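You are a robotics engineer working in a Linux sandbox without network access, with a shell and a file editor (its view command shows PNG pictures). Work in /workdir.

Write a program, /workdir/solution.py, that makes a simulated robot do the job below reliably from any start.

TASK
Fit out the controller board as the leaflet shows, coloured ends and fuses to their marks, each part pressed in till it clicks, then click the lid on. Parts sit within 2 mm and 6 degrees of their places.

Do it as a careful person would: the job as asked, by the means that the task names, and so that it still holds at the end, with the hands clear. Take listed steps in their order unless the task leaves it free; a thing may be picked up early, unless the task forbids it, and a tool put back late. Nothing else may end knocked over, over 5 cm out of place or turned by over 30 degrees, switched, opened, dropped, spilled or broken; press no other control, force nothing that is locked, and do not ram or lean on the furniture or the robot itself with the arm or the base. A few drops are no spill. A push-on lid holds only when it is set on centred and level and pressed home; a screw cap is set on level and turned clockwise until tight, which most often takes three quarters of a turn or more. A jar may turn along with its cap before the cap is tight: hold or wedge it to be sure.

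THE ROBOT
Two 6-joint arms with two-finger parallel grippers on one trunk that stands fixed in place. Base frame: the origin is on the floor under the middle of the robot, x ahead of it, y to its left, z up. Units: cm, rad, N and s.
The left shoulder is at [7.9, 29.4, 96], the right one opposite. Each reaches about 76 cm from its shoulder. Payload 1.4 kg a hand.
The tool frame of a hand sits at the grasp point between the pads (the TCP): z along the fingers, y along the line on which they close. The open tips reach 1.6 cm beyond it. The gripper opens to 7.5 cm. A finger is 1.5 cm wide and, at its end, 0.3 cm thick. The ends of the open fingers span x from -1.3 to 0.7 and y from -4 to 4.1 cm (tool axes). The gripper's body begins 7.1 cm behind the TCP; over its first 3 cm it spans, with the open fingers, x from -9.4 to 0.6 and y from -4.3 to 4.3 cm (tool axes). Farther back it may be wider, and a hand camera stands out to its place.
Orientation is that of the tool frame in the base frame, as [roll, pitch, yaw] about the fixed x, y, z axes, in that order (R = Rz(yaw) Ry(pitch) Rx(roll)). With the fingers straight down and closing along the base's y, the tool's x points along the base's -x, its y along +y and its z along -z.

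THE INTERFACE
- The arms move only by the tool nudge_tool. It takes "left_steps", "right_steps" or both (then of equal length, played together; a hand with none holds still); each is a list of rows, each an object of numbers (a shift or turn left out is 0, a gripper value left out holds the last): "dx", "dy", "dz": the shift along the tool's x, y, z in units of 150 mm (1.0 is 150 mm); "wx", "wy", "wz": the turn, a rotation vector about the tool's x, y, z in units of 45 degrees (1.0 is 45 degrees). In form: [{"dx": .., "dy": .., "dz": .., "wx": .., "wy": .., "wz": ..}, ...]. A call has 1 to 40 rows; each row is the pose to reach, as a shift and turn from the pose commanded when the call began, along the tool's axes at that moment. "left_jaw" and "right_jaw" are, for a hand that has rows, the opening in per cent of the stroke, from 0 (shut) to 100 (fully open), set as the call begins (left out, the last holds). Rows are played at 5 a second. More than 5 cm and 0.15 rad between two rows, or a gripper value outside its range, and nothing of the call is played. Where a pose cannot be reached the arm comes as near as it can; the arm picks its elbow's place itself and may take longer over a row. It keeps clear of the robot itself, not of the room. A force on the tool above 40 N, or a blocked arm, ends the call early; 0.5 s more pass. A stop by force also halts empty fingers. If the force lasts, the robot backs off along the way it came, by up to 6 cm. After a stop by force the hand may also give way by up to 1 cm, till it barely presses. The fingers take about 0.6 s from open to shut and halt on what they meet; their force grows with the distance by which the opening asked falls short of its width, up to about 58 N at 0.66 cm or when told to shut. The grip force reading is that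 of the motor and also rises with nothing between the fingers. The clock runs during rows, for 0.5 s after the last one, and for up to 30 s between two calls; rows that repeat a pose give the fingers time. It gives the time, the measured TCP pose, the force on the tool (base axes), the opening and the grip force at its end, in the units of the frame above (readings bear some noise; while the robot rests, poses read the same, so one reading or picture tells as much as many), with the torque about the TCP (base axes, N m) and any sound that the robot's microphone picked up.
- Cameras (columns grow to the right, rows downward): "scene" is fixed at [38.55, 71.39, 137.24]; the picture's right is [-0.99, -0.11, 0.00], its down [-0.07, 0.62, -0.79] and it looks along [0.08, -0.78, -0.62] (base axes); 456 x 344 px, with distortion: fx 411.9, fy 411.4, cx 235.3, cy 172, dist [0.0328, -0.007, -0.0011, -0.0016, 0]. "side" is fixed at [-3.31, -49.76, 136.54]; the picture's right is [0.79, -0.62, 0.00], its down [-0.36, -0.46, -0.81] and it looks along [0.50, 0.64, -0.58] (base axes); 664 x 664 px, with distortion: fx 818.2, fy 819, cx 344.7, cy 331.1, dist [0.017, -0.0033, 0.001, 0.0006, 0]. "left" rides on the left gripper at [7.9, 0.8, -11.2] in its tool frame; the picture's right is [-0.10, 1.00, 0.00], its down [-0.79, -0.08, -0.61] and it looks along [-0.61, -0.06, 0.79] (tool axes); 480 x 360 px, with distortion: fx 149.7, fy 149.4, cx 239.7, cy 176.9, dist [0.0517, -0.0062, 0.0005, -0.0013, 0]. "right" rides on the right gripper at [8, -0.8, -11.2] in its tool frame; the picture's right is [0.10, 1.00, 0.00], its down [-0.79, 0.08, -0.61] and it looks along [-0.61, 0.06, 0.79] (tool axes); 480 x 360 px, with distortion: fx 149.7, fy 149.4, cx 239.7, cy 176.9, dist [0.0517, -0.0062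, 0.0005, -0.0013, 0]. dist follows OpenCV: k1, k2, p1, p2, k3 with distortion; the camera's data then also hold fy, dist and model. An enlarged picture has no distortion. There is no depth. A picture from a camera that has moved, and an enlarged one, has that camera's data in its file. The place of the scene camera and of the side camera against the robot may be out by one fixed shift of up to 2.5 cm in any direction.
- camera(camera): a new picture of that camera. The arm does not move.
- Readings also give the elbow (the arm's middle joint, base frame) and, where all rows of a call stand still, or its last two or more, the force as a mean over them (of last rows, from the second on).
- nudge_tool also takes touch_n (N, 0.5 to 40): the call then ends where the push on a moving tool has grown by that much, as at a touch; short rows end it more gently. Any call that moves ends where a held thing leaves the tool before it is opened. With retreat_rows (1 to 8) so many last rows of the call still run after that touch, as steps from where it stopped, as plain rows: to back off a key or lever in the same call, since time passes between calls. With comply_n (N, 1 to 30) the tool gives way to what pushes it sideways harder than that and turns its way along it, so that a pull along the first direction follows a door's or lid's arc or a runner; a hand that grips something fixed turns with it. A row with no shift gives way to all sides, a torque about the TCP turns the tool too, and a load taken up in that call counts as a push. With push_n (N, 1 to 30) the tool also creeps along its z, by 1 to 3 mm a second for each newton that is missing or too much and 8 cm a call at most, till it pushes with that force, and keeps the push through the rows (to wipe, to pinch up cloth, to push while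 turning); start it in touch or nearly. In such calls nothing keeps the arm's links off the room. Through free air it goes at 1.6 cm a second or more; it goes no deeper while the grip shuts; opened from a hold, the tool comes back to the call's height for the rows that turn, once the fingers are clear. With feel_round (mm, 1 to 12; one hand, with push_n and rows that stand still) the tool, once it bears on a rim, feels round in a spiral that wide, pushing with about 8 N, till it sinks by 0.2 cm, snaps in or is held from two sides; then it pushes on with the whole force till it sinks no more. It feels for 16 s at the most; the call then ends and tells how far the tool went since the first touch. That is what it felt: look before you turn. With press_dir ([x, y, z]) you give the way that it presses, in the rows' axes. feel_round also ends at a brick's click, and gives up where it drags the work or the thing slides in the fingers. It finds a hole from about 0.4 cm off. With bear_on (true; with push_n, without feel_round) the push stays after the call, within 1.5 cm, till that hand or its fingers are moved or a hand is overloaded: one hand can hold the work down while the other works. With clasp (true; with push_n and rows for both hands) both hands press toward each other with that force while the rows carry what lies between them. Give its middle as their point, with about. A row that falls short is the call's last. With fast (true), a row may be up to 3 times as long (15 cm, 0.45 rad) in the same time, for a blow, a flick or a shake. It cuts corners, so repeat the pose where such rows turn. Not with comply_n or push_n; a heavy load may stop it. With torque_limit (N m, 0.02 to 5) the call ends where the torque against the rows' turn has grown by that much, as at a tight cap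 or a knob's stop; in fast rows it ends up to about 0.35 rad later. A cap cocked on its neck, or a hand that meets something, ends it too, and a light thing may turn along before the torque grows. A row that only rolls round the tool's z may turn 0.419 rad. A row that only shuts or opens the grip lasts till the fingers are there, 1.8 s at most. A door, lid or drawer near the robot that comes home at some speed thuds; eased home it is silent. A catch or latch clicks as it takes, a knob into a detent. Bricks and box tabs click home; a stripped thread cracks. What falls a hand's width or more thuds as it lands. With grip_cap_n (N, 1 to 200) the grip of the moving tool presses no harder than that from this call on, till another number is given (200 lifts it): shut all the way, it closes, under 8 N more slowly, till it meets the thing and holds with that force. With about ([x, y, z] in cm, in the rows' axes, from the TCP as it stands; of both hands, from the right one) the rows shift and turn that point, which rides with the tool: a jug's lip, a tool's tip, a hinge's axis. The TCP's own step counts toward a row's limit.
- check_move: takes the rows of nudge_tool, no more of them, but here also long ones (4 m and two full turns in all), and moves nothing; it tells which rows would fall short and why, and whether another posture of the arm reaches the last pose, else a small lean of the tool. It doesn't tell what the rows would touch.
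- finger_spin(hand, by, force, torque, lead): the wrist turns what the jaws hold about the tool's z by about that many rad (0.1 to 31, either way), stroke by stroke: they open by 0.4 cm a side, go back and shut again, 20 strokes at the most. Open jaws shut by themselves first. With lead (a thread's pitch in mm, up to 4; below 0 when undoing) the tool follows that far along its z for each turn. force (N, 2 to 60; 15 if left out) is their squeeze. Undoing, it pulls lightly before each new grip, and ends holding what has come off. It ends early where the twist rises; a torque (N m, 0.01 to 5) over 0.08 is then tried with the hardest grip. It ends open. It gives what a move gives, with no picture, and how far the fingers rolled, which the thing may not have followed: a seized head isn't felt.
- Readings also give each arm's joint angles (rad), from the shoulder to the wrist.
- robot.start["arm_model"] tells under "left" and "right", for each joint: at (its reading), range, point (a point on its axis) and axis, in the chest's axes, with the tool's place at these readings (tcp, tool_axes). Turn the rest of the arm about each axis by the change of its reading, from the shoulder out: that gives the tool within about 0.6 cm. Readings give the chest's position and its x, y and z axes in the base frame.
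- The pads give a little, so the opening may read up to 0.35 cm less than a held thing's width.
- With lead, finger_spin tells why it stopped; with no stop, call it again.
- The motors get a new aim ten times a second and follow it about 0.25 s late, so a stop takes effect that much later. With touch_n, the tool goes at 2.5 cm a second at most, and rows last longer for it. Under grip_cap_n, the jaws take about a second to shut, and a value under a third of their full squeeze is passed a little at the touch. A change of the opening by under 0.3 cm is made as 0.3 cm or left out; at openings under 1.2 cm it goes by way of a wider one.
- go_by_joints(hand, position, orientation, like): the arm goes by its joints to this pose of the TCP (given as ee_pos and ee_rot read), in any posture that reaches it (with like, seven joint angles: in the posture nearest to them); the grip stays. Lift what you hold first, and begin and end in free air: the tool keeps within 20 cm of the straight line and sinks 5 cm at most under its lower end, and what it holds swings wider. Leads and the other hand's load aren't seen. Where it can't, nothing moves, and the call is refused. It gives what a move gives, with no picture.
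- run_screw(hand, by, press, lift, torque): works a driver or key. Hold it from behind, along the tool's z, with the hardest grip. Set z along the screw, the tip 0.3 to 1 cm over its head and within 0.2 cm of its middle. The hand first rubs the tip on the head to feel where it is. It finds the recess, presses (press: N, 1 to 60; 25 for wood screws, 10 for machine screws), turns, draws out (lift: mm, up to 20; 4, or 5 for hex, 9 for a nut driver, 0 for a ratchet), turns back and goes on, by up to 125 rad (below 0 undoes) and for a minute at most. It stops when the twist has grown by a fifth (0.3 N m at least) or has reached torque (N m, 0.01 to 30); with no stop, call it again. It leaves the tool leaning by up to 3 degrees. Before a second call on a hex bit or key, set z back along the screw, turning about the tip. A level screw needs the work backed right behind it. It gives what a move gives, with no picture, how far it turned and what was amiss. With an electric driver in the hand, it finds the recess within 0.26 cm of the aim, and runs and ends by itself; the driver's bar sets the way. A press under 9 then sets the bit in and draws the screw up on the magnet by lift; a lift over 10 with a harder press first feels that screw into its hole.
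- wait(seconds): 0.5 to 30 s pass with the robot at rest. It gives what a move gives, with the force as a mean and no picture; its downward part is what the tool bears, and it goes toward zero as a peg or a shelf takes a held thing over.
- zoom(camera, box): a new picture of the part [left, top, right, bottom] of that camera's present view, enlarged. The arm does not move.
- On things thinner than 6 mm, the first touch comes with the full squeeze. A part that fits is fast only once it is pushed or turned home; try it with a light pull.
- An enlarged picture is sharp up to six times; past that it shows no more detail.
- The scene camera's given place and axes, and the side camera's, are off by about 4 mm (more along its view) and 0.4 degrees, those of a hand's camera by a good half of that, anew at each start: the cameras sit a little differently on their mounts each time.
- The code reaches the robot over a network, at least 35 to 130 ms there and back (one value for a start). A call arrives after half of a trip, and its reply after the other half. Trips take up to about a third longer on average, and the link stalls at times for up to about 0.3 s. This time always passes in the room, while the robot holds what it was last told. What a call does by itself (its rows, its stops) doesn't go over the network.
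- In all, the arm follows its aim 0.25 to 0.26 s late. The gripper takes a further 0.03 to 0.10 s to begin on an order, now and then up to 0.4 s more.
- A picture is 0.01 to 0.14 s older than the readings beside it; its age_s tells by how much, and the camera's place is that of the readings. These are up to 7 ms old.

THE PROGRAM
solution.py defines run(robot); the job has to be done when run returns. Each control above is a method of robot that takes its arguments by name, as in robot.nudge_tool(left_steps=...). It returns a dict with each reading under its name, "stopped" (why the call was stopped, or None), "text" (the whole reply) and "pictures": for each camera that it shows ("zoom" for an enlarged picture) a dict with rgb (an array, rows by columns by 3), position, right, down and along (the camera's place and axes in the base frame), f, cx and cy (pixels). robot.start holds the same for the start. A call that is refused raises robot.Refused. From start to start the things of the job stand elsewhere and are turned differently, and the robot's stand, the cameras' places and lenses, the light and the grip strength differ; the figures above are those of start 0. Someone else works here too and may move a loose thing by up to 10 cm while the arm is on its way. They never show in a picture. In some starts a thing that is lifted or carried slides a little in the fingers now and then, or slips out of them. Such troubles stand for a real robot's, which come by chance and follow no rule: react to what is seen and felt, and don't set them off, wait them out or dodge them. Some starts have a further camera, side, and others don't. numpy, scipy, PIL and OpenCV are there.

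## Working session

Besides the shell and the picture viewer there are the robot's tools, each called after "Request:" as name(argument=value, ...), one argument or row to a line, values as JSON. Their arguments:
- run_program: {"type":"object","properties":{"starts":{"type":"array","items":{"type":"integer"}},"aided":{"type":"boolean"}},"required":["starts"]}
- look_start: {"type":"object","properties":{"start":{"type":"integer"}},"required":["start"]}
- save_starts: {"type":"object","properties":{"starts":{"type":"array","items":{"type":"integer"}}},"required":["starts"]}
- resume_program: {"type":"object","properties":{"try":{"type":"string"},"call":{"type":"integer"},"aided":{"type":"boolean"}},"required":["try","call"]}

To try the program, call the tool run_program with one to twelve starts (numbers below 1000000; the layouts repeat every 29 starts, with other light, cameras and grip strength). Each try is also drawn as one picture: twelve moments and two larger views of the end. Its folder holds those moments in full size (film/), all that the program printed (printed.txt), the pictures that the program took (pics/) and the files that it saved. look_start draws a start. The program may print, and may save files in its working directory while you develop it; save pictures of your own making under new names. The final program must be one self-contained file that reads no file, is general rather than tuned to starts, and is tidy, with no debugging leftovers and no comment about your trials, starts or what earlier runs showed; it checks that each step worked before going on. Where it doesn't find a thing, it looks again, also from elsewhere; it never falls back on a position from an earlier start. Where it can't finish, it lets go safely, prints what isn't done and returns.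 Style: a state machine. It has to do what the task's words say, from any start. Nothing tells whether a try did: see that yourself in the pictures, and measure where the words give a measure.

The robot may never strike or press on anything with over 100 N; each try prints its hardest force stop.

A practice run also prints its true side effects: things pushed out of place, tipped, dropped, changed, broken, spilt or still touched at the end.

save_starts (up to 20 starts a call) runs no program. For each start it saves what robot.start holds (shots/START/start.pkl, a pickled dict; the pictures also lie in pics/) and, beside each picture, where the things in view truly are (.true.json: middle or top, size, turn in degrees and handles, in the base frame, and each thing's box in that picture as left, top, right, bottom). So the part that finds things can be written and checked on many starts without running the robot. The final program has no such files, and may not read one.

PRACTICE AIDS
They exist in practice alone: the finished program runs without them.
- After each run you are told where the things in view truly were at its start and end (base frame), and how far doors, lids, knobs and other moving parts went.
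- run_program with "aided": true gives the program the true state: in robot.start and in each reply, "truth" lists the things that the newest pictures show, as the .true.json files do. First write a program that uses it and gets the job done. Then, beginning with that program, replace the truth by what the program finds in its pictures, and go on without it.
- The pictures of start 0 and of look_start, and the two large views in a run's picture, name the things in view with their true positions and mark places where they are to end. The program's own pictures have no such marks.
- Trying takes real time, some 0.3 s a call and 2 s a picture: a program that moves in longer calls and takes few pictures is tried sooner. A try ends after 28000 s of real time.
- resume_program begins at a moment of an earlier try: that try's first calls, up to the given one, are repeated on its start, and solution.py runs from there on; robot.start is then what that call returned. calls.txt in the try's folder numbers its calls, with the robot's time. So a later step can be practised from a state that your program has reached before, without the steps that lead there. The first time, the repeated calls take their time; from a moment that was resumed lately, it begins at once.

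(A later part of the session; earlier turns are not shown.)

```bash
cd /workdir && cat src/a_geom.py src/b_shapes0.py src/b_shapes1.py src/c_vision.py src/c_wseek.py
```

```text
"""Fit out the controller board: drivers, fuses, terminal blocks, relay, radio, then the lid.

Lengths are in cm and angles in rad.  A pose is a 4 x 4 matrix; a twist is a shift
followed by a rotation vector.
"""
import collections
import itertools

import cv2
import numpy as np
from scipy.optimize import linear_sum_assignment
from scipy.spatial.transform import Rotation

DEG = np.pi / 180
inv = np.linalg.inv
norm = np.linalg.norm


# ----------------------------------------------------------------------------- geometry

def rotation(vector):
    return cv2.Rodrigues(np.array(vector, float))[0]


def rotation_vector(matrix):
    return Rotation.from_matrix(matrix[:3, :3]).as_rotvec()


def pose(turn=None, place=(0, 0, 0)):
    T = np.eye(4)
    if turn is not None:
        T[:3, :3] = turn
    T[:3, 3] = place
    return T


def shift(x=0.0, y=0.0, z=0.0):
    return pose(None, (x, y, z))


def spin(x=0.0, y=0.0, z=0.0):
    return pose(rotation((x, y, z)))


def twisted(twist):
    return pose(rotation(twist[3:]), twist[:3])


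def twist_of(T):
    return np.r_[T[:3, 3], rotation_vector(T)]


def adjoint(T):
    """Takes a twist in the axes of pose T to the axes that T is given in."""
    A = np.zeros((6, 6))
    A[:3, :3] = A[3:, 3:] = T[:3, :3]
    A[:3, 3:] = np.cross(T[:3, 3], T[:3, :3].T).T
    return A


def apply(T, points):
    return np.asarray(points, float) @ T[:3, :3].T + T[:3, 3]


def yaw_of(T):
    return np.arctan2(T[1, 0] - T[0, 1], T[0, 0] + T[1, 1])


def tilt_of(T):
    return np.arccos(np.clip(T[2, 2], -1, 1))


def wrap(angle):
    return (angle + np.pi) % (2 * np.pi) - np.pi


def flat_pose(x, y, z, yaw):
    return pose(rotation((0, 0, yaw)), (x, y, z))


def between(A, B, part):
    """The pose that part of the straight way from A to B."""
    turn = rotation(part * rotation_vector(B[:3, :3] @ A[:3, :3].T))
    return pose(turn @ A[:3, :3], A[:3, 3] + part * (B[:3, 3] - A[:3, 3]))


def around(point, radius):
    return point + radius * np.r_[np.eye(3), -np.eye(3)]


def doubt(place, turn_deg):
    """Covariance of a twist from its standard deviations."""
    return np.diag(np.r_[np.broadcast_to(place, 3), np.broadcast_to(turn_deg, 3) * DEG] ** 2.0)


def weights(place, turn_deg):
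    return inv(doubt(place, turn_deg))


# ----------------------------------------------------------------------------- shapes

PAINTS = {
    "unknown": (128, 128, 128), "black": (30, 28, 27), "finger": (36, 33, 30), "grey": (85, 83, 82),
    "white": (205, 195, 180), "metal": (140, 130, 120), "red": (160, 35, 35), "blue": (40, 80, 160),
    "fins": (22, 32, 105), "yellow": (185, 150, 45), "gold": (170, 140, 65), "pins": (115, 65, 35),
    "laminate": (35, 68, 38), "green": (45, 115, 58), "purple": (52, 38, 70), "pink": (178, 125, 126),
    "lid": (38, 76, 140), "wood": (172, 139, 94),
}
PAINT_NAMES = list(PAINTS)
UNKNOWN = PAINT_NAMES.index("unknown")
DARK = [PAINT_NAMES.index(name) for name in ("black", "finger")]
NEUTRAL = DARK + [PAINT_NAMES.index(name) for name in ("grey", "white", "metal")]

CORNER_SIGNS = np.array(list(itertools.product((-1, 1), repeat=3)))
FACE_CORNERS = np.array([np.flatnonzero(CORNER_SIGNS[:, axis] == sign) for axis in range(3) for sign in (-1, 1)])
EDGE_CORNERS = np.array([(a, b) for a in range(8) for b in range(a) if bin(a ^ b).count("1") == 1])
EDGE_FACES = np.array([[f for f in range(6) if set(edge) <= set(FACE_CORNERS[f])] for edge in EDGE_CORNERS])


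def block(paint, x, y, width, depth, foot, top, edges="outline", bevel=0.0):
    """An upright box.  edges tells which of them are followed: "all", "outline" or "none"."""
    size = np.array([width, depth, top - foot])
    return paint, (x, y, (foot + top) / 2) + CORNER_SIGNS * size / 2, edges, bevel


def mark(paint, x, y, width, depth, level):
    """A printed rectangle."""
    return block(paint, x, y, width, depth, level - 0.05, level + 0.002)


def walls(paint, x, y, width, depth, thick, foot, top, edges="outline"):
    return ([block(paint, x + s * (width - thick) / 2, y, thick, depth, foot, top, edges) for s in (-1, 1)]
            + [block(paint, x, y + s * (depth - thick) / 2, width - 2 * thick, thick, foot, top, edges) for s in (-1, 1)])


class Shape:
    """A rigid thing made of six-sided solids."""

    def __init__(self, solids, spacing=5.0):
        self.spacing = spacing
        self.paints = np.array([PAINT_NAMES.index(s[0]) for s in solids])
        self.corners = np.array([s[1] for s in solids], float)
        self.tracked = np.array([[s[2] != "none"] for s in solids])
        self.creased = np.array([s[2] == "all" for s in solids])
        self.bevels = np.array([s[3] for s in solids])
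        faces = self.corners[:, FACE_CORNERS]
        normals = np.cross(faces[:, :, 3] - faces[:, :, 0], faces[:, :, 2] - faces[:, :, 1])
        outward = faces.mean(2) - self.corners.mean(1)[:, None]
        self.normals = normals * (np.sign((normals * outward).sum(-1)) / norm(normals, axis=-1))[..., None]
        self.offsets = (self.normals * faces.mean(2)).sum(-1)
        self.low, self.high = self.corners.min((0, 1)), self.corners.max((0, 1))

    def edge_points(self, solid, edge, part, eye=None):
        """Points along edges; given an eye, drawn in to where it sees the outline of a bevel."""
        ends = self.corners[solid[:, None], EDGE_CORNERS[edge]]
        points = ends[:, 0] + part[:, None] * (ends[:, 1] - ends[:, 0])
        if eye is None:
            return points
        normals = self.normals[solid[:, None], EDGE_FACES[edge]]
        squarest = abs((normals * (points - eye)[:, None]).sum(-1)).argmax(1)
        return points - self.bevels[solid, None] * normals[np.arange(len(solid)), squarest]


# Every thing's origin is under its middle.  Its front (red end, screws, gold end) is -y.
CARD = 0.9
TRAY_FLOOR = 0.4
DRIVER_SOCKETS = [(3.2 * i, 3.8) for i in range(-2, 3)]
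FUSE_SOCKETS = {"red": (-6.4, -0.2), "blue": (-2.8, -0.2)}
TERMINAL_SOCKETS = [(-6.4, -4.0), (-2.8, -4.0)]
RELAY_SOCKET = (1.4, -2.2)
RADIO_SOCKET = (6.0, -2.0)


def board_shape():
    solids = [block("grey", 0, 0, 19.8, 13.8, 0, 0.7, bevel=0.05), *walls("grey", 0, 0, 18.9, 12.9, 0.35, 0.6, 1.55),
              block("laminate", 0, 0, 18.7, 12.7, 0.1, CARD, "none")]
    for x, y in DRIVER_SOCKETS:
        solids += [mark("red", x, 2.0, 2.2, 0.81, CARD), block("metal", x, y, 0.55, 0.55, CARD, 1.5, "none"),
                   block("metal", x, 5.55, 1.19, 0.5, CARD, 1.48, "none"), block("white", x, 5.55, 1.2, 0.51, 1.48, 1.49)]
        solids += [block("black", x + s * 0.635, y, 0.43, 2.27, CARD, 1.68) for s in (-1, 1)]
    for paint, (x, y) in FUSE_SOCKETS.items():
        solids += [mark(paint, x, -0.39, 3.01, 2.19, CARD), block("black", x, y, 2.14, 0.77, CARD, 1.7)]
    for x, y in TERMINAL_SOCKETS:
        solids += walls("green", x, y, 2.33, 1.15, 0.12, 0.8, 1.88)
    x, y = RADIO_SOCKET
    solids += [mark("yellow", x, -4.8, 2.6, 0.81, CARD), block("black", x, y, 1.2, 1.2, CARD, 1.02),
               block("black", *RELAY_SOCKET, 1.61, 1.93, CARD, 1.68)]
    solids += [block("black", x + s * 1.14, y, 0.43, 3.32, CARD, 1.66) for s in (-1, 1)]
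    return Shape(solids, 7)


def pin_rows(half_gap, count):
    solids = []
    for x in (-half_gap, half_gap):
        solids.append(block("black", x, 0, 0.23, count * 0.254 + 0.015, 0.6, 0.86))
        solids += [block("pins", x, (i - (count - 1) / 2) * 0.254, 0.064, 0.064, 0, 0.6, "none") for i in range(count)]
    return solids


def driver_shape():
    solids = [block("black", 0, 0, 1.51, 2.05, 0.86, 1.02), block("red", 0, -0.762, 1.08, 0.48, 1.02, 1.39),
              block("fins", 0, 0.3, 1.07, 1.39, 1.02, 1.3)]
    solids += [block("fins", 0.24 * i, 0.3, 0.113, 1.395, 1.02, 2.4) for i in range(-2, 3)]
    return Shape(solids + pin_rows(0.635, 8), 4)


def fuse_solids(paint):
    return [block(paint, 0, 0, 1.9, 0.515, 1.77, 1.9), block(paint, 0, 0, 1.83, 0.385, 0.72, 1.77),
            *(block("metal", x, 0, 0.52, 0.08, 0, 0.72, "none") for x in (-0.47, 0.47))]


def holder_solids():
    return [block("black", 0, y, 2.375, 0.38, -0.06, 0.69) for y in (-0.32, 0.32)]


def terminal_shape():
    solids = [block("green", 0, -0.11, 2.08, 1.4, 0.82, 2.03, bevel=0.065), block("green", 0, 0, 1.9, 0.71, 0, 0.82, bevel=0.02),
              block("green", 0, -0.28, 0.28, 0.56, 0, 0.82)]
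    return Shape(solids + [mark("black", (i - 1.5) * 0.508, 0.087, 0.35, 0.434, 2.03) for i in range(4)], 4)


def relay_shape():
    blades = [block("metal", x, y, 0.08, 0.5, 0, 0.6, "none") for x in (-0.6, 0.6) for y in (-0.5, 0.5)]
    return Shape([block("yellow", 0, 0, 1.8, 2.3, 0.6, 2.8, bevel=0.1), *blades], 4)


def radio_shape():
    solids = [block("purple", 0, -0.1, 2.6, 3.99, 0.83, 1.01), mark("gold", 0, -1.555, 2.23, 0.92, 1.01),
              block("metal", 0, 0.4, 1.74, 2.35, 1.01, 1.8, "all")]
    return Shape(solids + pin_rows(1.143, 12), 4)


def lid_shape():
    vents = [mark("black", s * (4.5 + 0.8 * i), 0, 0.266, 8.02, 4.34) for s in (-1, 1) for i in range(6)]
    return Shape([block("lid", 0, 0, 19.74, 13.78, 0, 4.25, "all", 0.03),
                  block("black", 0, 0, 5.0, 5.0, 4.25, 6.33, bevel=0.15), *vents], 7)


def tray_shape():
    return Shape([block("pink", 0, 0, 32.5, 26.0, 0, TRAY_FLOOR), *walls("pink", 0, 0, 32.5, 26.0, 0.4, TRAY_FLOOR, 1.1)], 8)


def finger_shape(opening):
    """Both fingers in the tool's axes, from their sections: z, rear x, front x, inner and outer y."""
    sections = [(1.48, -0.28, 0.45, 0.0, 0.36), (1.08, -0.8, 0.68, 0.0, 0.385), (-1.32, -2.47, 0.8, 0.0, 0.75),
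                (-2.6, -3.98, 0.94, 0.16, 1.16), (-7.1, -9.0, 1.3, 0.3, 2.8)]
    solids = [block("finger", -4.4, 0, 10.0, 8.6, -10.1, -7.1, "none")]
    for sign in (-1, 1):
        for near, far in zip(sections, sections[1:]):
            corners = [(cut[1 + i], sign * (opening / 2 + cut[3 + j]), cut[0])
                       for i in (0, 1) for j in (0, 1) for cut in (far, near)]
            solids.append(("finger", corners, "outline" if far[0] > -3 else "none", 0.0))
    return Shape(solids, 5)


# ----------------------------------------------------------------------------- vision

def tone(rgb):
    """Two hue coordinates that shade hardly changes, and the brightness, all logarithmic."""
    c = np.log(np.asarray(rgb, np.float32) + 14)
    r, g, b = c[..., 0], c[..., 1], c[..., 2]
    return np.stack([(r - g) * 0.707, (2 * b - r - g) * 0.408, c.max(-1)], -1)


PAINT_TONES = tone([PAINTS[name] for name in PAINT_NAMES])
MATT = np.isin(PAINT_NAMES, ("pink", "wood"))


def likeness(seen, paint):
    """How well tones suit a paint (index), 0 to 1, allowing for glare and shade."""
    want = PAINT_TONES[paint]
    hue = want[..., :2]
    strength = (hue ** 2).sum(-1)
    gain = np.clip((seen[..., :2] * hue).sum(-1) / (strength + 1e-4), np.where(MATT[paint], 0.9, 0.6), 1.7)
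    off = ((seen[..., :2] - gain[..., None] * hue) ** 2).sum(-1) / (np.where(MATT[paint], 0.05, 0.13) ** 2 + 0.02 * strength)
    light = seen[..., 2] - want[..., 2]
    off = off + ((light - np.clip(light, -0.9, 0.55)) / 0.3) ** 2
    return np.exp(-0.5 * off)


class View:
    """An undistorted picture.  Its pose is the best belief of where the camera stood."""

    def __init__(self, picture, camera_pose):
        self.rgb, self.pose = picture["rgb"].astype(np.float32), camera_pose
        self.f, self.centre = picture["f"], np.array([picture["cx"], picture["cy"]])
        self.size = np.array(self.rgb.shape[1::-1])

    def project(self, points):
        """Pixels of points given in the camera's axes."""
        return points[..., :2] / np.maximum(points[..., 2:], 0.05) * self.f + self.centre

    def sample(self, pixels):
        flat = pixels.reshape(len(pixels), -1, 2).astype(np.float32)
        out = cv2.remap(self.rgb, flat, None, cv2.INTER_LINEAR, borderMode=cv2.BORDER_REPLICATE)
        return out.reshape(*pixels.shape[:-1], 3)

    def inside(self, pixels, margin=0):
        return ((pixels >= margin) & (pixels <= self.size - 1 - margin)).all(-1)


def picture_pose(picture):
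    u, _, vt = np.linalg.svd(np.c_[picture["right"], picture["down"], picture["along"]])
    return pose(u @ vt, picture["position"])


def cast(view, bodies, pixels):
    """What the pixels see of bodies, (shape, pose in the camera's axes): body, face and paint."""
    rays = np.c_[(pixels - view.centre) / view.f, np.ones(len(pixels))]
    nearest = np.zeros(len(pixels))
    body, face = np.full((2, len(pixels)), -1)
    paint = np.full(len(pixels), UNKNOWN)
    u, v = pixels.T
    for number, (shape, T) in enumerate(bodies):
        corners = apply(T, shape.corners)
        outline = view.project(corners)
        low, high = outline.min(1), outline.max(1)
        normals = shape.normals @ T[:3, :3].T
        offsets = shape.offsets + normals @ T[:3, 3]
        shown = (high > pixels.min(0)).all(1) & (low < pixels.max(0)).all(1)
        shown &= (corners[..., 2].max(1) > 0) & (offsets < 0).any(1)
        for s in np.flatnonzero(shown):
            at = np.flatnonzero((u >= low[s, 0]) & (u <= high[s, 0]) & (v >= low[s, 1]) & (v <= high[s, 1]))
            if not len(at):
                continue
            closeness = rays[at] @ (normals[s] / (offsets[s, :, None] + 1e-12)).T
            front = np.flatnonzero(offsets[s] < 0)
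            enter = closeness[:, front].min(1)
            hit = (enter >= closeness[:, offsets[s] >= 0].max(1, initial=0)) & (enter > nearest[at])
            at, side = at[hit], front[closeness[hit][:, front].argmin(1)]
            nearest[at], body[at], face[at], paint[at] = enter[hit], number, 6 * s + side, shape.paints[s]
    return body, face, paint


class Edges:
    """Points on those edges of a shape that a view should show."""

    def __init__(self, view, shape, T, others=(), spacing=5.0):
        corners = apply(T, shape.corners)
        facing = shape.offsets + (shape.normals @ T[:3, :3].T) @ T[:3, 3] < 0
        ends = corners[:, EDGE_CORNERS]
        pixels = view.project(ends)
        length = norm(pixels[:, :, 1] - pixels[:, :, 0], axis=-1)
        usable = facing[:, EDGE_FACES].any(-1) & shape.tracked & (ends[..., 2].min(-1) > 1) & (length > 5)
        solid, edge = np.nonzero(usable)
        counts = np.clip(length[usable] / spacing, 1, 40).astype(int)
        part = np.concatenate([(np.arange(n) + 0.7) / (n + 0.4) for n in counts] + [[]])
        solid, edge = np.repeat(solid, counts), np.repeat(edge, counts)
        along = (pixels[solid, edge, 1] - pixels[solid, edge, 0]) / length[solid, edge, None]
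        across = along[:, ::-1] * (1, -1)
        points = shape.edge_points(solid, edge, part)
        at = view.project(apply(T, points))
        keep = np.flatnonzero(view.inside(at, 4))
        paint = np.zeros((0, 4), int)
        if len(keep):
            probes = at[keep, None] + across[keep, None] * np.array([-2.4, -0.4, 0.4, 2.4])[:, None]
            body, face, paint = (a.reshape(-1, 4) for a in cast(view, [(shape, T), *others], probes.reshape(-1, 2)))
            look = paint * 6 + face % 6
            own = ((body == 0) & (face // 6 == solid[keep, None]))[:, 1:3].any(1)
            good = own & (paint[:, 0] == paint[:, 1]) & (paint[:, 2] == paint[:, 3])
            crease = (look[:, 0] == look[:, 1]) & (look[:, 2] == look[:, 3]) & (look[:, 1] != look[:, 2])
            good &= (paint[:, 1] != paint[:, 2]) | (crease & shape.creased[solid[keep]])
            good &= ~np.isin(paint, DARK).all(1)
            keep, paint = keep[good], paint[good]
        self.solid, self.edge, self.part = solid[keep], edge[keep], part[keep]
        self.points = shape.edge_points(self.solid, self.edge, self.part, inv(T)[:3, 3])
        self.at, self.along, self.across = view.project(apply(T, self.points)), along[keep], across[keep]
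        self.paints = paint[:, 1:3]

    def search(self, view, reach):
        """Colour steps within reach (px) across each point: their offsets and how well they suit."""
        steps = np.arange(-reach - 4, reach + 5)
        grid = (self.at[:, None, None] + self.across[:, None, None] * steps[:, None, None]
                + self.along[:, None, None] * np.array([-1.5, -0.5, 0.5, 1.5])[:, None])
        strip = view.sample(grid).mean(2)
        strip = (strip[:, :-2] + 2 * strip[:, 1:-1] + strip[:, 2:]) / 4
        slope = norm(strip[:, 3:-1] - strip[:, 1:-3], axis=-1)
        before, here, after = slope[:, :-2], slope[:, 1:-1], slope[:, 2:]
        peak = (here > before) & (here >= after)
        offsets = steps[4:-4] + np.where(peak, 0.5 * (before - after) / (before - 2 * here + after - 1e-6), 0)
        one, two = tone(strip[:, 1:-5]), tone(strip[:, 5:-1])
        first, second = self.paints[:, :1], self.paints[:, 1:]
        suits = (np.where(first == UNKNOWN, 1 - 0.9 * likeness(one, second), likeness(one, first))
                 * np.where(second == UNKNOWN, 1 - 0.9 * likeness(two, first), likeness(two, second)))
        change = (two - one) * (1, 1, 0.6)
        contrast = norm(change, axis=-1) + 1e-6
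        wanted = (PAINT_TONES[second] - PAINT_TONES[first]) * (1, 1, 0.6)
        sense = (change * wanted).sum(-1) / (contrast * (norm(wanted, axis=-1) + 1e-6))
        known = (first != second) & (first != UNKNOWN) & (second != UNKNOWN)
        suits = np.where(known, np.clip(sense, 0, 1) ** 2 * (0.15 + 0.85 * np.sqrt(suits)), 0.7 * suits)
        return offsets, peak * suits * contrast ** 2 / (contrast ** 2 + 0.15 ** 2) * here ** 2 / (here ** 2 + 6.0 ** 2)

    def offsets_at(self, view, T):
        """How far across its edge each point has moved at pose T, and the rates of that per twist."""
        seen = apply(T, self.points)
        moved = ((view.project(seen) - self.at) * self.across).sum(1)
        rate = np.c_[self.across, -(self.across * seen[:, :2]).sum(1) / seen[:, 2]] * view.f / seen[:, 2:]
        rate = rate @ T[:3, :3]
        return moved, np.c_[rate, np.cross(self.points, rate)]


class Fit:
    """A shape's pose in a camera's axes, its information matrix, and the share of edges found."""

    def __init__(self, T, information=np.zeros((6, 6)), share=0.0, count=0):
        self.T, self.information, self.share, self.count = T, information, share, count
        self.pull, self.found = np.zeros(6), False


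def slide(view, shape, T, others, reach, spacing):
    """Move a shape across the picture, by up to reach (px), to where most of its edges show."""
    edges = Edges(view, shape, T, others, spacing)
    if len(edges.at) < 8:
        return T
    blur = 1.0 + reach / 25
    span = int(reach * 1.42) + 2
    merit = cv2.GaussianBlur(edges.search(view, span)[1].astype(np.float32), (0, 1), blur)
    line = np.arange(-reach, reach + 0.1, blur)
    moves = np.stack(np.meshgrid(line, line), -1).reshape(-1, 2)
    total = np.take_along_axis(merit, np.rint(edges.across @ moves.T).astype(int) + span, 1).sum(0)
    best = moves[np.argmax(total * (1 - 0.1 * (moves ** 2).sum(1) / reach ** 2))]
    depth = np.median(apply(T, edges.points)[:, 2])
    return shift(*(best * depth / view.f)) @ T


def fit(view, shape, guess, prior, others=(), reach=0.0, bands=(7.0, 3.0, 1.2), start=None):
    """Fit a shape to a view from a guess that has the information matrix prior.

    It is first sought within reach (cm); its edges are then drawn to the picture's within
    ever narrower bands (px).  others are bodies that hide it or lie behind it.
    """
    T = guess if start is None else start
    if reach:
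        T = slide(view, shape, T, others, min(reach * view.f / norm(T[:3, 3]), 110), 1.5 * shape.spacing)
    for band in bands:
        edges = Edges(view, shape, T, others, shape.spacing)
        if len(edges.at) < 8:
            return Fit(guess)
        offsets, merit = edges.search(view, int(2.5 * band) + 1)
        for width in band * np.array([1, 1, 0.8, 0.65, 0.5, 0.5]):
            moved, rates = edges.offsets_at(view, T)
            gaps = offsets - moved[:, None]
            pull = merit * np.exp(-0.5 * (gaps / width) ** 2)
            total = pull.sum(1)
            gap = (pull * gaps).sum(1) / (total + 1e-9)
            trust = total / (total + 0.15) / (width ** 2 + 0.5)
            information = rates.T @ (rates * trust[:, None])
            step = np.linalg.solve(information + prior, rates.T @ (trust * gap) - prior @ twist_of(inv(guess) @ T))
            T = T @ twisted(step)
    found = (merit * (abs(gaps) < 1.3)).max(1) > 0.12
    return Fit(T, information, found.mean(), found.sum())


def measure(view, shape, guess, spread, others, least):
    """Fit a shape from a guess with that spread.  It is found if the least share of its edges shows;
    its information then allows for the errors of the shape, which tell most along the line of sight."""
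    prior = inv(spread + doubt(0.03, 0.1))
    reach = 0.25 + 2.5 * np.sqrt(np.linalg.eigvalsh(spread[:3, :3])[-1])
    best = fit(view, shape, guess, prior, others, reach, (7, 4, 2, 1.2))
    if best.share < 0.75:
        rivals = [fit(view, shape, guess, prior, others, 0, bands) for bands in ((10, 6, 3, 2, 1.2), (3, 2, 1.2))]
        best = max(best, *rivals, key=lambda f: f.count * f.share)
    best.found = best.share >= least and best.count >= 14
    ray = best.T[:3, :3].T @ best.T[:3, 3]
    blur = 0.6 * norm(ray) / (view.f * min(2 * np.sqrt(np.prod((shape.high - shape.low)[:2])), 6.0))
    floor = doubt(0.008, 0.1)
    floor[:3, :3] += np.outer(ray, ray) * blur ** 2
    temper = inv(np.eye(6) + best.information @ floor)
    best.pull = temper @ (best.information + prior) @ twist_of(inv(guess) @ best.T)
    best.information = temper @ best.information
    return best


class Patch(View):
    """A square of the table from a view, redrawn as if that camera had looked straight down.

    It tells how much better each paint explains a pixel than the table and the known bodies do.
    """

    def __init__(self, view, middle, half, cell, bodies=()):
        self.pose, self.cell = pose(np.diag([1.0, -1.0, -1.0]), view.pose[:3, 3]), cell
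        below = apply(inv(self.pose), middle)
        count = int(2 * half / cell)
        self.f, self.centre = below[2] / cell, (count - 1) / 2 - below[:2] / cell
        source = view.project(apply(inv(view.pose), self.ground(pixel_grid(2 * count) / 2 - 0.25)))
        self.rgb = cv2.resize(view.sample(source), (count, count), interpolation=cv2.INTER_AREA)
        self.tones = tone(self.rgb)
        expected = cast(view, bodies, source[::2, ::2].reshape(-1, 2))[2].reshape(count, count)
        brush = np.ones((int(1.0 / cell) | 1,) * 2)
        near = {paint: cv2.dilate(np.uint8(expected == paint), brush) for paint in set(expected.flat) - {UNKNOWN}}
        self.shown = view.inside(source[::2, ::2]) & (near.get(PAINT_NAMES.index("finger"), 0) == 0)
        self.usual = np.max([likeness(self.tones, PAINT_NAMES.index("wood")),
                             *(where * likeness(self.tones, paint) for paint, where in near.items())], 0)
        self.gains = {}

    def ground(self, pixels):
        flat = (pixels - self.centre) * self.cell
        return apply(self.pose, np.concatenate([flat, np.full_like(flat[..., :1], self.f * self.cell)], -1))

    def gain(self, paint):
        if paint not in self.gains:
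            odds = (0.1 + likeness(self.tones, paint)) / (0.1 + self.usual)
            self.gains[paint] = np.float32(self.shown * np.log(odds) / np.log(11))
        return self.gains[paint]

    def hints(self, shape, most):
        """Pixels around which a shape's colours gather."""
        paints = set(shape.paints[shape.tracked[:, 0]]) - set(NEUTRAL)
        radius = np.sqrt(np.prod((shape.high - shape.low)[:2])) / self.cell / 2
        heat = cv2.GaussianBlur(np.max([self.gain(paint) for paint in paints], 0).clip(0), (0, 0), 0.6 * radius)
        peaks = (heat == cv2.dilate(heat, np.ones((int(2 * radius) | 1,) * 2))) & (heat > 0.2)
        return np.argwhere(peaks)[np.argsort(-heat[peaks])[:most], ::-1]

    def match(self, shape, rest, pixel):
        """Slide a shape, lying as rest, around a pixel: the area (cm2) and share that it explains, and where."""
        middle = apply(rest, (shape.low + shape.high) / 2)
        eye = self.pose[:3, 3]
        ray = self.ground(pixel) - eye
        T = shift(*(eye + ray * (middle[2] - eye[2]) / ray[2] - middle)[:2]) @ rest
        outline = self.project(apply(inv(self.pose) @ T, shape.corners)).reshape(-1, 2)
        count = int(np.ptp(outline, axis=0).max()) + 2
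        slack = count // 4 + 1
        corner = np.floor(outline.min(0))
        paints = cast(self, [(shape, inv(self.pose) @ T)], corner + pixel_grid(count).reshape(-1, 2))[2].reshape(count, count)
        total = np.zeros((2 * slack + 1,) * 2)
        for paint in set(paints.flat) - {UNKNOWN}:
            window = cv2.getRectSubPix(self.gain(paint), (count + 2 * slack,) * 2, tuple(corner + (count - 1) / 2))
            total += cv2.matchTemplate(window, np.float32(paints == paint), cv2.TM_CCORR)
        down, right = np.subtract(np.unravel_index(total.argmax(), total.shape), slack) * self.cell
        return Match(total.max() * self.cell ** 2, total.max() / max((paints != UNKNOWN).sum(), 1), shift(right, -down) @ T)

    def seek(self, shape, rests, step, most):
        """The best match at each hint, over the ways to lie and over turns by step, best first."""
        found = []
        for pixel in self.hints(shape, most):
            best = max((self.match(shape, spin(z=yaw) @ rest, pixel)
                        for rest in rests for yaw in np.arange(0, 2 * np.pi, step)), key=lambda m: m.area)
            for fine in (step / 3, step / 9):
                pixel = self.project(apply(inv(self.pose) @ best.pose, (shape.low + shape.high) / 2))
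                best = max((self.match(shape, spin(z=yaw) @ best.pose, pixel) for yaw in (-fine, 0, fine)), key=lambda m: m.area)
            found.append(best)
        return sorted(found, key=lambda m: -m.area)


Match = collections.namedtuple("Match", "area share pose")


def pixel_grid(count):
    return np.stack(np.meshgrid(np.arange(count), np.arange(count)), -1).astype(float)
```

```bash
cd /workdir && cat src/d_kin.py src/e_belief.py src/f_arm.py
```

```text
# ----------------------------------------------------------------------------- kinematics

TURNING = [0, 1, 3, 4, 5, 6]


class Chain:
    """The six turning joints of an arm: base, shoulder, elbow, wrist pitch, wrist yaw, roll."""

    def __init__(self, start, side):
        model = start["arm_model"][side]
        chest = pose(np.array(start["chest axes"]).T, start["chest position"])
        self.at = np.array(model["at"])[TURNING]
        self.range = np.array(model["range"])[TURNING]
        self.points = apply(chest, np.array(model["point"])[TURNING])
        axes = np.array(model["axis"])[TURNING] @ chest[:3, :3].T
        self.axes = axes / norm(axes, axis=1)[:, None]
        u, _, vt = np.linalg.svd(np.array(model["tool_axes"]).T)
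        self.tool = chest @ pose(u @ vt, model["tcp"])
        self.base = self.points[0]
        along = np.linalg.lstsq(np.c_[self.axes[4], -self.axes[5]], self.points[5] - self.points[4], rcond=None)[0]
        wrist = self.points[5] + along[1] * self.axes[5]
        self.wrist = apply(inv(self.tool), wrist)
        ahead = np.cross(self.axes[1], (0, 0, 1))
        self.heading = np.arctan2(ahead[1], ahead[0])
        joints = (np.array([*self.points[1:4], wrist]) - self.base) @ (ahead + (0, 0, 1j))
        self.shoulder, self.links = joints[0], np.diff(joints)
        self.pointing = self.tool[:3, 2] @ (ahead + (0, 0, 1j))

    def forward(self, q):
        """The tool's pose, and per joint the twist of the tool (its own axes) for a unit turn."""
        T, lines = np.eye(4), []
        for point, axis, angle in zip(self.points, self.axes, q - self.at):
            lines.append((apply(T, point), T[:3, :3] @ axis))
            turn = rotation(axis * angle)
            T = T @ pose(turn, point - turn @ point)
        T = T @ self.tool
        points, axes = np.array(lines).transpose(1, 0, 2)
        return T, np.c_[np.cross(axes, T[:3, 3] - points) @ T[:3, :3], axes @ T[:3, :3]].T

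    def inverse(self, T):
        """Joint angles (elbow up) for poses of the tool, and the reach (cm) left to spare."""
        R = T[..., :3, :3]
        wrist = R @ self.wrist + T[..., :3, 3] - self.base
        heading = np.arctan2(wrist[..., 1], wrist[..., 0])
        zero = np.zeros_like(heading)
        ahead = np.stack([np.cos(heading), np.sin(heading), zero], -1)
        side = np.stack([-np.sin(heading), np.cos(heading), zero], -1)
        pointing = (R[..., 2] * ahead).sum(-1) + 1j * R[..., 2, 2]
        pitch = np.angle(pointing / self.pointing)
        goal = (norm(wrist[..., :2], axis=-1) + 1j * wrist[..., 2]
                - self.links[2] * np.exp(1j * pitch) - self.shoulder)
        upper, fore, far = abs(self.links[0]), abs(self.links[1]), abs(goal)
        rise = np.arccos(np.clip((upper ** 2 + far ** 2 - fore ** 2) / (2 * upper * far), -1, 1))
        elbow = upper * np.exp(1j * (np.angle(goal) + rise))
        first, second = np.angle(elbow / self.links[0]), np.angle((goal - elbow) / self.links[1])
        now, then = (side[..., None] * R).sum(-2), self.axes[1] @ self.tool[:3, :3]
        yaw = np.arcsin(np.clip(now[..., 2], -1, 1)) - np.arcsin(then[2])
        roll = np.arctan2(now[..., 0], now[..., 1]) - np.arctan2(then[0], then[1])
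        yaw_sense = np.sign(np.cross(self.axes[4], self.tool[:3, 2]) @ self.axes[1])
        change = np.stack([wrap(heading - self.heading) * np.sign(self.axes[0, 2]), -first,
                           wrap(first - second), wrap(second - pitch), yaw * yaw_sense,
                           roll * np.sign(self.axes[5] @ self.tool[:3, 2])], -1)
        return self.at + change, upper + fore - far

    def joints(self, T):
        """The inverse for one pose, polished so that forward gives that pose back."""
        q = self.inverse(T)[0]
        for _ in range(2):
            here, rates = self.forward(q)
            scale = np.array([1, 1, 1, 25, 25, 25])
            rates = rates * scale[:, None]
            q = q + np.linalg.solve(rates.T @ rates + 0.3 * np.eye(6), rates.T @ (scale * twist_of(inv(here) @ T)))
        return q

    def slack(self, T, offsets):
        """Room that poses leave to the arm's limits and to the trunk, in cm or tenths of a rad."""
        q, spare = self.inverse(T)
        to_ends = np.minimum(q - offsets - self.range[:, 0], self.range[:, 1] - q + offsets).min(-1)
        wrist = T[..., :3, :3] @ self.wrist + T[..., :3, 3] - self.base
        return np.min([spare, 10 * to_ends, np.maximum(wrist[..., 0] - 19.0, wrist[..., 2] - 9.0)], 0)

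    def bent(self, T):
        """The pose, drawn in as far as it takes to keep the elbow from straightening."""
        inward = (self.base - apply(T, self.wrist))[:2]
        return shift(*max(0.0, 0.6 - self.inverse(T)[1]) * inward / norm(inward)) @ T


# ----------------------------------------------------------------------------- belief

class Belief:
    """One Kalman filter over the arms' calibration and the poses of all things."""

    def __init__(self):
        self.covariance = np.zeros((0, 0))
        self.blocks = []

    def add(self, covariance, correct):
        """A new block of unknowns; correct is called with each change of their estimate."""
        span = slice(len(self.covariance), len(self.covariance) + len(covariance))
        self.covariance = np.pad(self.covariance, (0, len(covariance)))
        self.covariance[span, span] = covariance
        self.blocks.append((span, correct))
        return span

    def fade(self, span, keep, added):
        """Keep only that share of what is known of each unknown, and add new doubt."""
        keep = np.broadcast_to(keep, len(added))
        self.covariance[span] *= keep[:, None]
        self.covariance[:, span] *= keep
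        self.covariance[span, span] += added

    def rates(self, span, rates=np.eye(6)):
        full = np.zeros((len(rates), len(self.covariance)))
        full[:, span] = rates
        return full

    def spread(self, rates):
        return rates @ self.covariance @ rates.T

    def update(self, predict, information, pull):
        """Take in a measured pose, given as its information matrix and that times its surprise.

        predict gives that pose as it is believed to be, and its rates.
        """
        guess, done = predict()[0], np.zeros(len(self.covariance))
        for _ in range(3):
            T, rates = predict()
            cross = self.covariance @ rates.T
            gain = cross @ inv(np.eye(6) + information @ rates @ cross)
            step = gain @ (pull + information @ (rates @ done - twist_of(inv(guess) @ T))) - done
            done += step
            for span, correct in self.blocks:
                correct(step[span])
        self.covariance -= gain @ information @ cross.T
        self.covariance = (self.covariance + self.covariance.T) / 2


def evidence(spread, information, pull):
    """The log likelihood of a measurement, up to a constant, of a pose that has that spread."""
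    blend = np.eye(len(pull)) + information @ spread
    return 0.5 * (pull @ spread @ np.linalg.solve(blend, pull) - np.linalg.slogdet(blend)[1])


class Frame:
    """An uncertain pose, in the room or relative to a parent such as a hand."""

    def __init__(self, belief, local, covariance, parent=None):
        self.belief, self.local, self.parent = belief, local, parent
        self.span = belief.add(covariance, self.correct)

    def correct(self, step):
        self.local = self.local @ twisted(step)

    @property
    def pose(self):
        return self.local if self.parent is None else self.parent.pose @ self.local

    def rates(self):
        """The twist of this frame per unknown of the belief."""
        own = self.belief.rates(self.span)
        return own if self.parent is None else own + adjoint(inv(self.local)) @ self.parent.rates()

    def seen_from(self, other):
        T = inv(other.pose) @ self.pose
        return T, self.rates() - adjoint(inv(T)) @ other.rates()

    def place(self, parent, local, covariance):
        self.parent, self.local = parent, local
        self.belief.fade(self.span, 0.0, covariance)

    def loosen(self, covariance):
        self.belief.fade(self.span, 1.0, covariance)


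class Thing(Frame):
    """A frame with a shape.  It has no parent while its whereabouts are unknown."""

    def __init__(self, belief, shape, kind=None):
        super().__init__(belief, np.eye(4), doubt(1, 1))
        self.shape, self.kind = shape, kind

    @property
    def middle(self):
        return apply(self.pose, (self.shape.low + self.shape.high) / 2)

    def corners(self, margin=0.0):
        size = self.shape.high - self.shape.low
        return apply(self.pose, self.shape.low + size / 2 + CORNER_SIGNS * (size / 2 + margin))


# ----------------------------------------------------------------------------- arms

STROKE = 7.5
GRIP_FORCE = 40
PINCH = np.array([-0.05, 0.0, 0.85])
OFFSET_SPREAD = np.array([0.7, 1.0, 1.0, 4.0, 2.0, 2.0]) * DEG
PLAY_SPREAD = np.array([0.13, 0.15, 0.15, 0.3, 0.3, 0.3]) * DEG
FRICTION_LAG = np.array([0.05, 0.25, 0.1, 0.42, 0.42, 0.58]) * DEG


class Interrupted(Exception):
    """A move was cut short."""


class Arm:
    """An arm with its gripper and camera.  Its pose is the belief of where the tool truly is."""

    def __init__(self, rig, side):
        self.rig, self.side, self.belief = rig, side, rig.belief
        self.chain = Chain(rig.robot.start, side)
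        self.command = self.reading()
        self.angles = self.chain.joints(self.command)
        self.errors = np.zeros(15)
        self.span = self.belief.add(np.diag(np.r_[1.5, 0.7, 0.7, OFFSET_SPREAD, PLAY_SPREAD] ** 2), self.correct)
        self.lens = rig.robot.start["pictures"][side]
        self.camera = Frame(self.belief, inv(self.command) @ picture_pose(self.lens), doubt(0.3, 0.3), self)
        self.correct(self.errors)

    def correct(self, step):
        """The errors are a shift of the whole arm, lasting joint offsets and passing ones."""
        self.errors = self.errors + step
        T, self.joint_rates = self.chain.forward(self.angles + self.errors[3:9] + self.errors[9:])
        self.pose = shift(*self.errors[:3]) @ T

    def rates(self):
        shifts = np.r_[self.pose[:3, :3].T, np.zeros((3, 3))]
        return self.belief.rates(self.span, np.c_[shifts, self.joint_rates, self.joint_rates])

    def read(self, name):
        return self.rig.readings[f"{self.side}_{name}"]

    def reading(self):
        return pose(Rotation.from_euler("xyz", self.read("ee_rot")).as_matrix(), self.read("ee_pos"))

    @property
    def opening(self):
        return self.read("grip_width")

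    @property
    def push(self):
        """The upward force on the tool."""
        return self.rig.readings.get(f"{self.side}_mean force", self.read("wrist_force"))[2]

    def follow(self):
        """Take in a new reading; the passing errors are forgotten as the arm moves on."""
        angles = self.chain.joints(self.reading())
        travel = abs(angles - self.angles).max()
        keep = np.exp(-min(travel / 0.02, 0.12) - travel / 0.5)
        self.angles = angles
        self.belief.fade(self.span, np.r_[np.ones(9), np.full(6, keep)],
                         np.diag(np.r_[np.full(3, 0.03 ** 2 * travel), PLAY_SPREAD ** 2 * 0.2 * travel,
                                       PLAY_SPREAD ** 2 * (1 - keep ** 2)]))
        self.correct(np.r_[np.zeros(9), (keep - 1) * self.errors[9:]])

    def slack(self, goals):
        return self.chain.slack(shift(*-self.errors[:3]) @ goals, self.errors[3:9])

    def aim(self, goal):
        """The command that brings the tool to goal, with a lead against each joint's friction."""
        angles = self.chain.joints(self.chain.bent(shift(*-self.errors[:3]) @ goal)) - self.errors[3:9] - self.errors[9:]
        return self.chain.forward(angles + FRICTION_LAG * np.tanh(3 * (angles - self.angles) / FRICTION_LAG))[0]

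    def play(self, commands, opening=None, **options):
        units = np.r_[15.0, 15.0, 15.0, np.full(3, np.pi / 4)]
        rows = [dict(zip(("dx", "dy", "dz", "wx", "wy", "wz"), map(float, twist_of(inv(self.command) @ T) / units)))
                for T in commands]
        options[f"{self.side}_steps"] = rows
        if opening is not None:
            options[f"{self.side}_jaw"] = float(np.clip(100 * opening / STROKE, 0, 100))
        reply = self.rig.take(self.rig.robot.nudge_tool(**options))
        self.command = self.reading() if reply["stopped"] else commands[-1]
        if reply["stopped"]:
            raise Interrupted(self)

    def way(self, start, end, pace):
        """Eased rows, of pace (cm) at most, straight for the pads and within the wrist's range."""
        first, last = self.chain.joints(start), self.chain.joints(end)
        gap = apply(end, PINCH) - apply(start, PINCH)
        knots = [start] + [self.chain.forward(first + u * (last - first))[0] for u in (0.25, 0.5, 0.75)] + [end]
        if abs(last - first).max() < 0.5:
            knots = [start, end]
        turn = max(norm(rotation_vector(inv(A) @ B)) for A, B in zip(knots, knots[1:])) * (len(knots) - 1)
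        count = int(1.5 * max(norm(gap) / pace, turn / 0.14, abs(last - first).max() / 0.14)) + 1
        rows = []
        for u in np.arange(1, count + 1) / count:
            eased = u * u * (3 - 2 * u)
            knot = min(int(eased * (len(knots) - 1)), len(knots) - 2)
            turned = between(knots[knot], knots[knot + 1], eased * (len(knots) - 1) - knot)
            rows.append(pose(turned[:3, :3], apply(start, PINCH) + eased * gap) @ shift(*-PINCH))
        return rows

    def glide(self, *commands, pace=2.5, hold=1, **options):
        """Command straight moves from one pose to the next."""
        commands = [self.chain.bent(T) for T in commands]
        rows = [self.chain.bent(row) for A, B in zip((self.command, *commands), commands) for row in self.way(A, B, pace)]
        rows += rows[-1:] * hold
        for i in range(0, len(rows), 40):
            self.play(rows[i:i + 40], **options)

    def move(self, goal, **options):
        self.glide(self.aim(goal), **options)

    def rise(self, height, **options):
        self.move(shift(z=height) @ self.pose, pace=1.0, **options)

    def grip(self, opening, rows=4):
        self.play([self.command] * rows, opening, grip_cap_n=GRIP_FORCE)

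    def wiggle(self, command, radius):
        """Go to a command and circle in on it, which frees the joints and a part that binds."""
        circle = [shift(r * np.cos(i * np.pi / 3), r * np.sin(i * np.pi / 3)) @ command
                  for i, r in enumerate(np.linspace(radius, radius / 4, 14))]
        self.play(self.way(self.command, command, 0.3) + (circle if radius else []) + [command] * 3)

    def snap(self, points):
        """An enlarged picture from the hand's camera that takes in those points."""
        whole = np.array(self.lens["rgb"].shape[1::-1])
        seen = apply(inv(self.camera.pose), points)
        rays = seen[:, :2] / np.maximum(seen[:, 2:], 1.0)
        squares = np.minimum((rays ** 2).sum(1, keepdims=True), 3.0)
        k1, k2 = self.lens.get("dist", (0, 0))[:2]
        pixels = rays * (1 + k1 * squares + k2 * squares ** 2) * self.lens["f"] + (self.lens["cx"], self.lens["cy"])
        size = np.rint(whole * np.clip((np.ptp(pixels, axis=0) / whole).max(), 1 / 6, 1))
        corner = np.clip(np.rint((pixels.min(0) + pixels.max(0) - size) / 2), 0, whole - size)
        box = [int(v) for v in (*corner, *(corner + size))]
        return View(self.rig.robot.zoom(camera=self.side, box=box)["pictures"]["zoom"], self.camera.pose)


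class Rig:
    """The robot, its latest readings, and the belief about it and the things before it."""

    def __init__(self, robot):
        self.robot, self.readings = robot, robot.start
        self.belief = Belief()
        self.arms = [Arm(self, side) for side in ("left", "right")]
        self.things = []
        self.clicks = 0

    def other(self, arm):
        return self.arms[arm is self.arms[0]]

    def add(self, shape, kind=None):
        self.things.append(Thing(self.belief, shape, kind))
        return self.things[-1]

    def known(self, *but):
        return [thing for thing in self.things if thing.parent and thing not in but]

    def take(self, reply):
        self.readings = reply
        self.clicks += any(sound in str(reply.get("heard")) for sound in ("snap", "click"))
        for arm in self.arms:
            arm.follow()
        return reply

    def bodies(self, arm, but=None):
        """All that an arm's camera may see, its own hand first, in that camera's axes."""
        eye = inv(arm.camera.pose)
        return ([(finger_shape(one.opening), eye @ one.pose) for one in (arm, self.other(arm))]
                + [(thing.shape, eye @ thing.pose) for thing in self.known(but)])

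    def observe(self, arm, view, thing, least=0.45, jump=None, only_jump=False):
        """Fit a thing near where it is believed to be and, if it shows, update the belief.

        jump is the covariance of a move that it may have made; it counts if the picture speaks for it.
        """
        guess, rates = thing.seen_from(arm.camera)
        spread = self.belief.spread(rates)
        wide = spread if jump is None else spread + jump
        seen = measure(view, thing.shape, guess, wide, self.bodies(arm, thing), least)
        if seen.found:
            if evidence(wide, seen.information, seen.pull) > evidence(spread, seen.information, seen.pull) + 3:
                thing.loosen(jump)
            elif only_jump:
                return seen
            self.belief.update(lambda: thing.seen_from(arm.camera), seen.information, seen.pull)
        return seen

    def observe_fingers(self, arm):
        """Learn from a picture of the fingers how the camera sits on the hand."""
        view = arm.snap(around(arm.pose[:3, 3], 5.5))
        rates = -adjoint(arm.camera.local) @ self.belief.rates(arm.camera.span)
        seen = measure(view, *self.bodies(arm)[0], self.belief.spread(rates), (), 0.55)
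        if seen.found:
            self.belief.update(lambda: (inv(arm.camera.local), rates), seen.information, seen.pull)
        return seen
```

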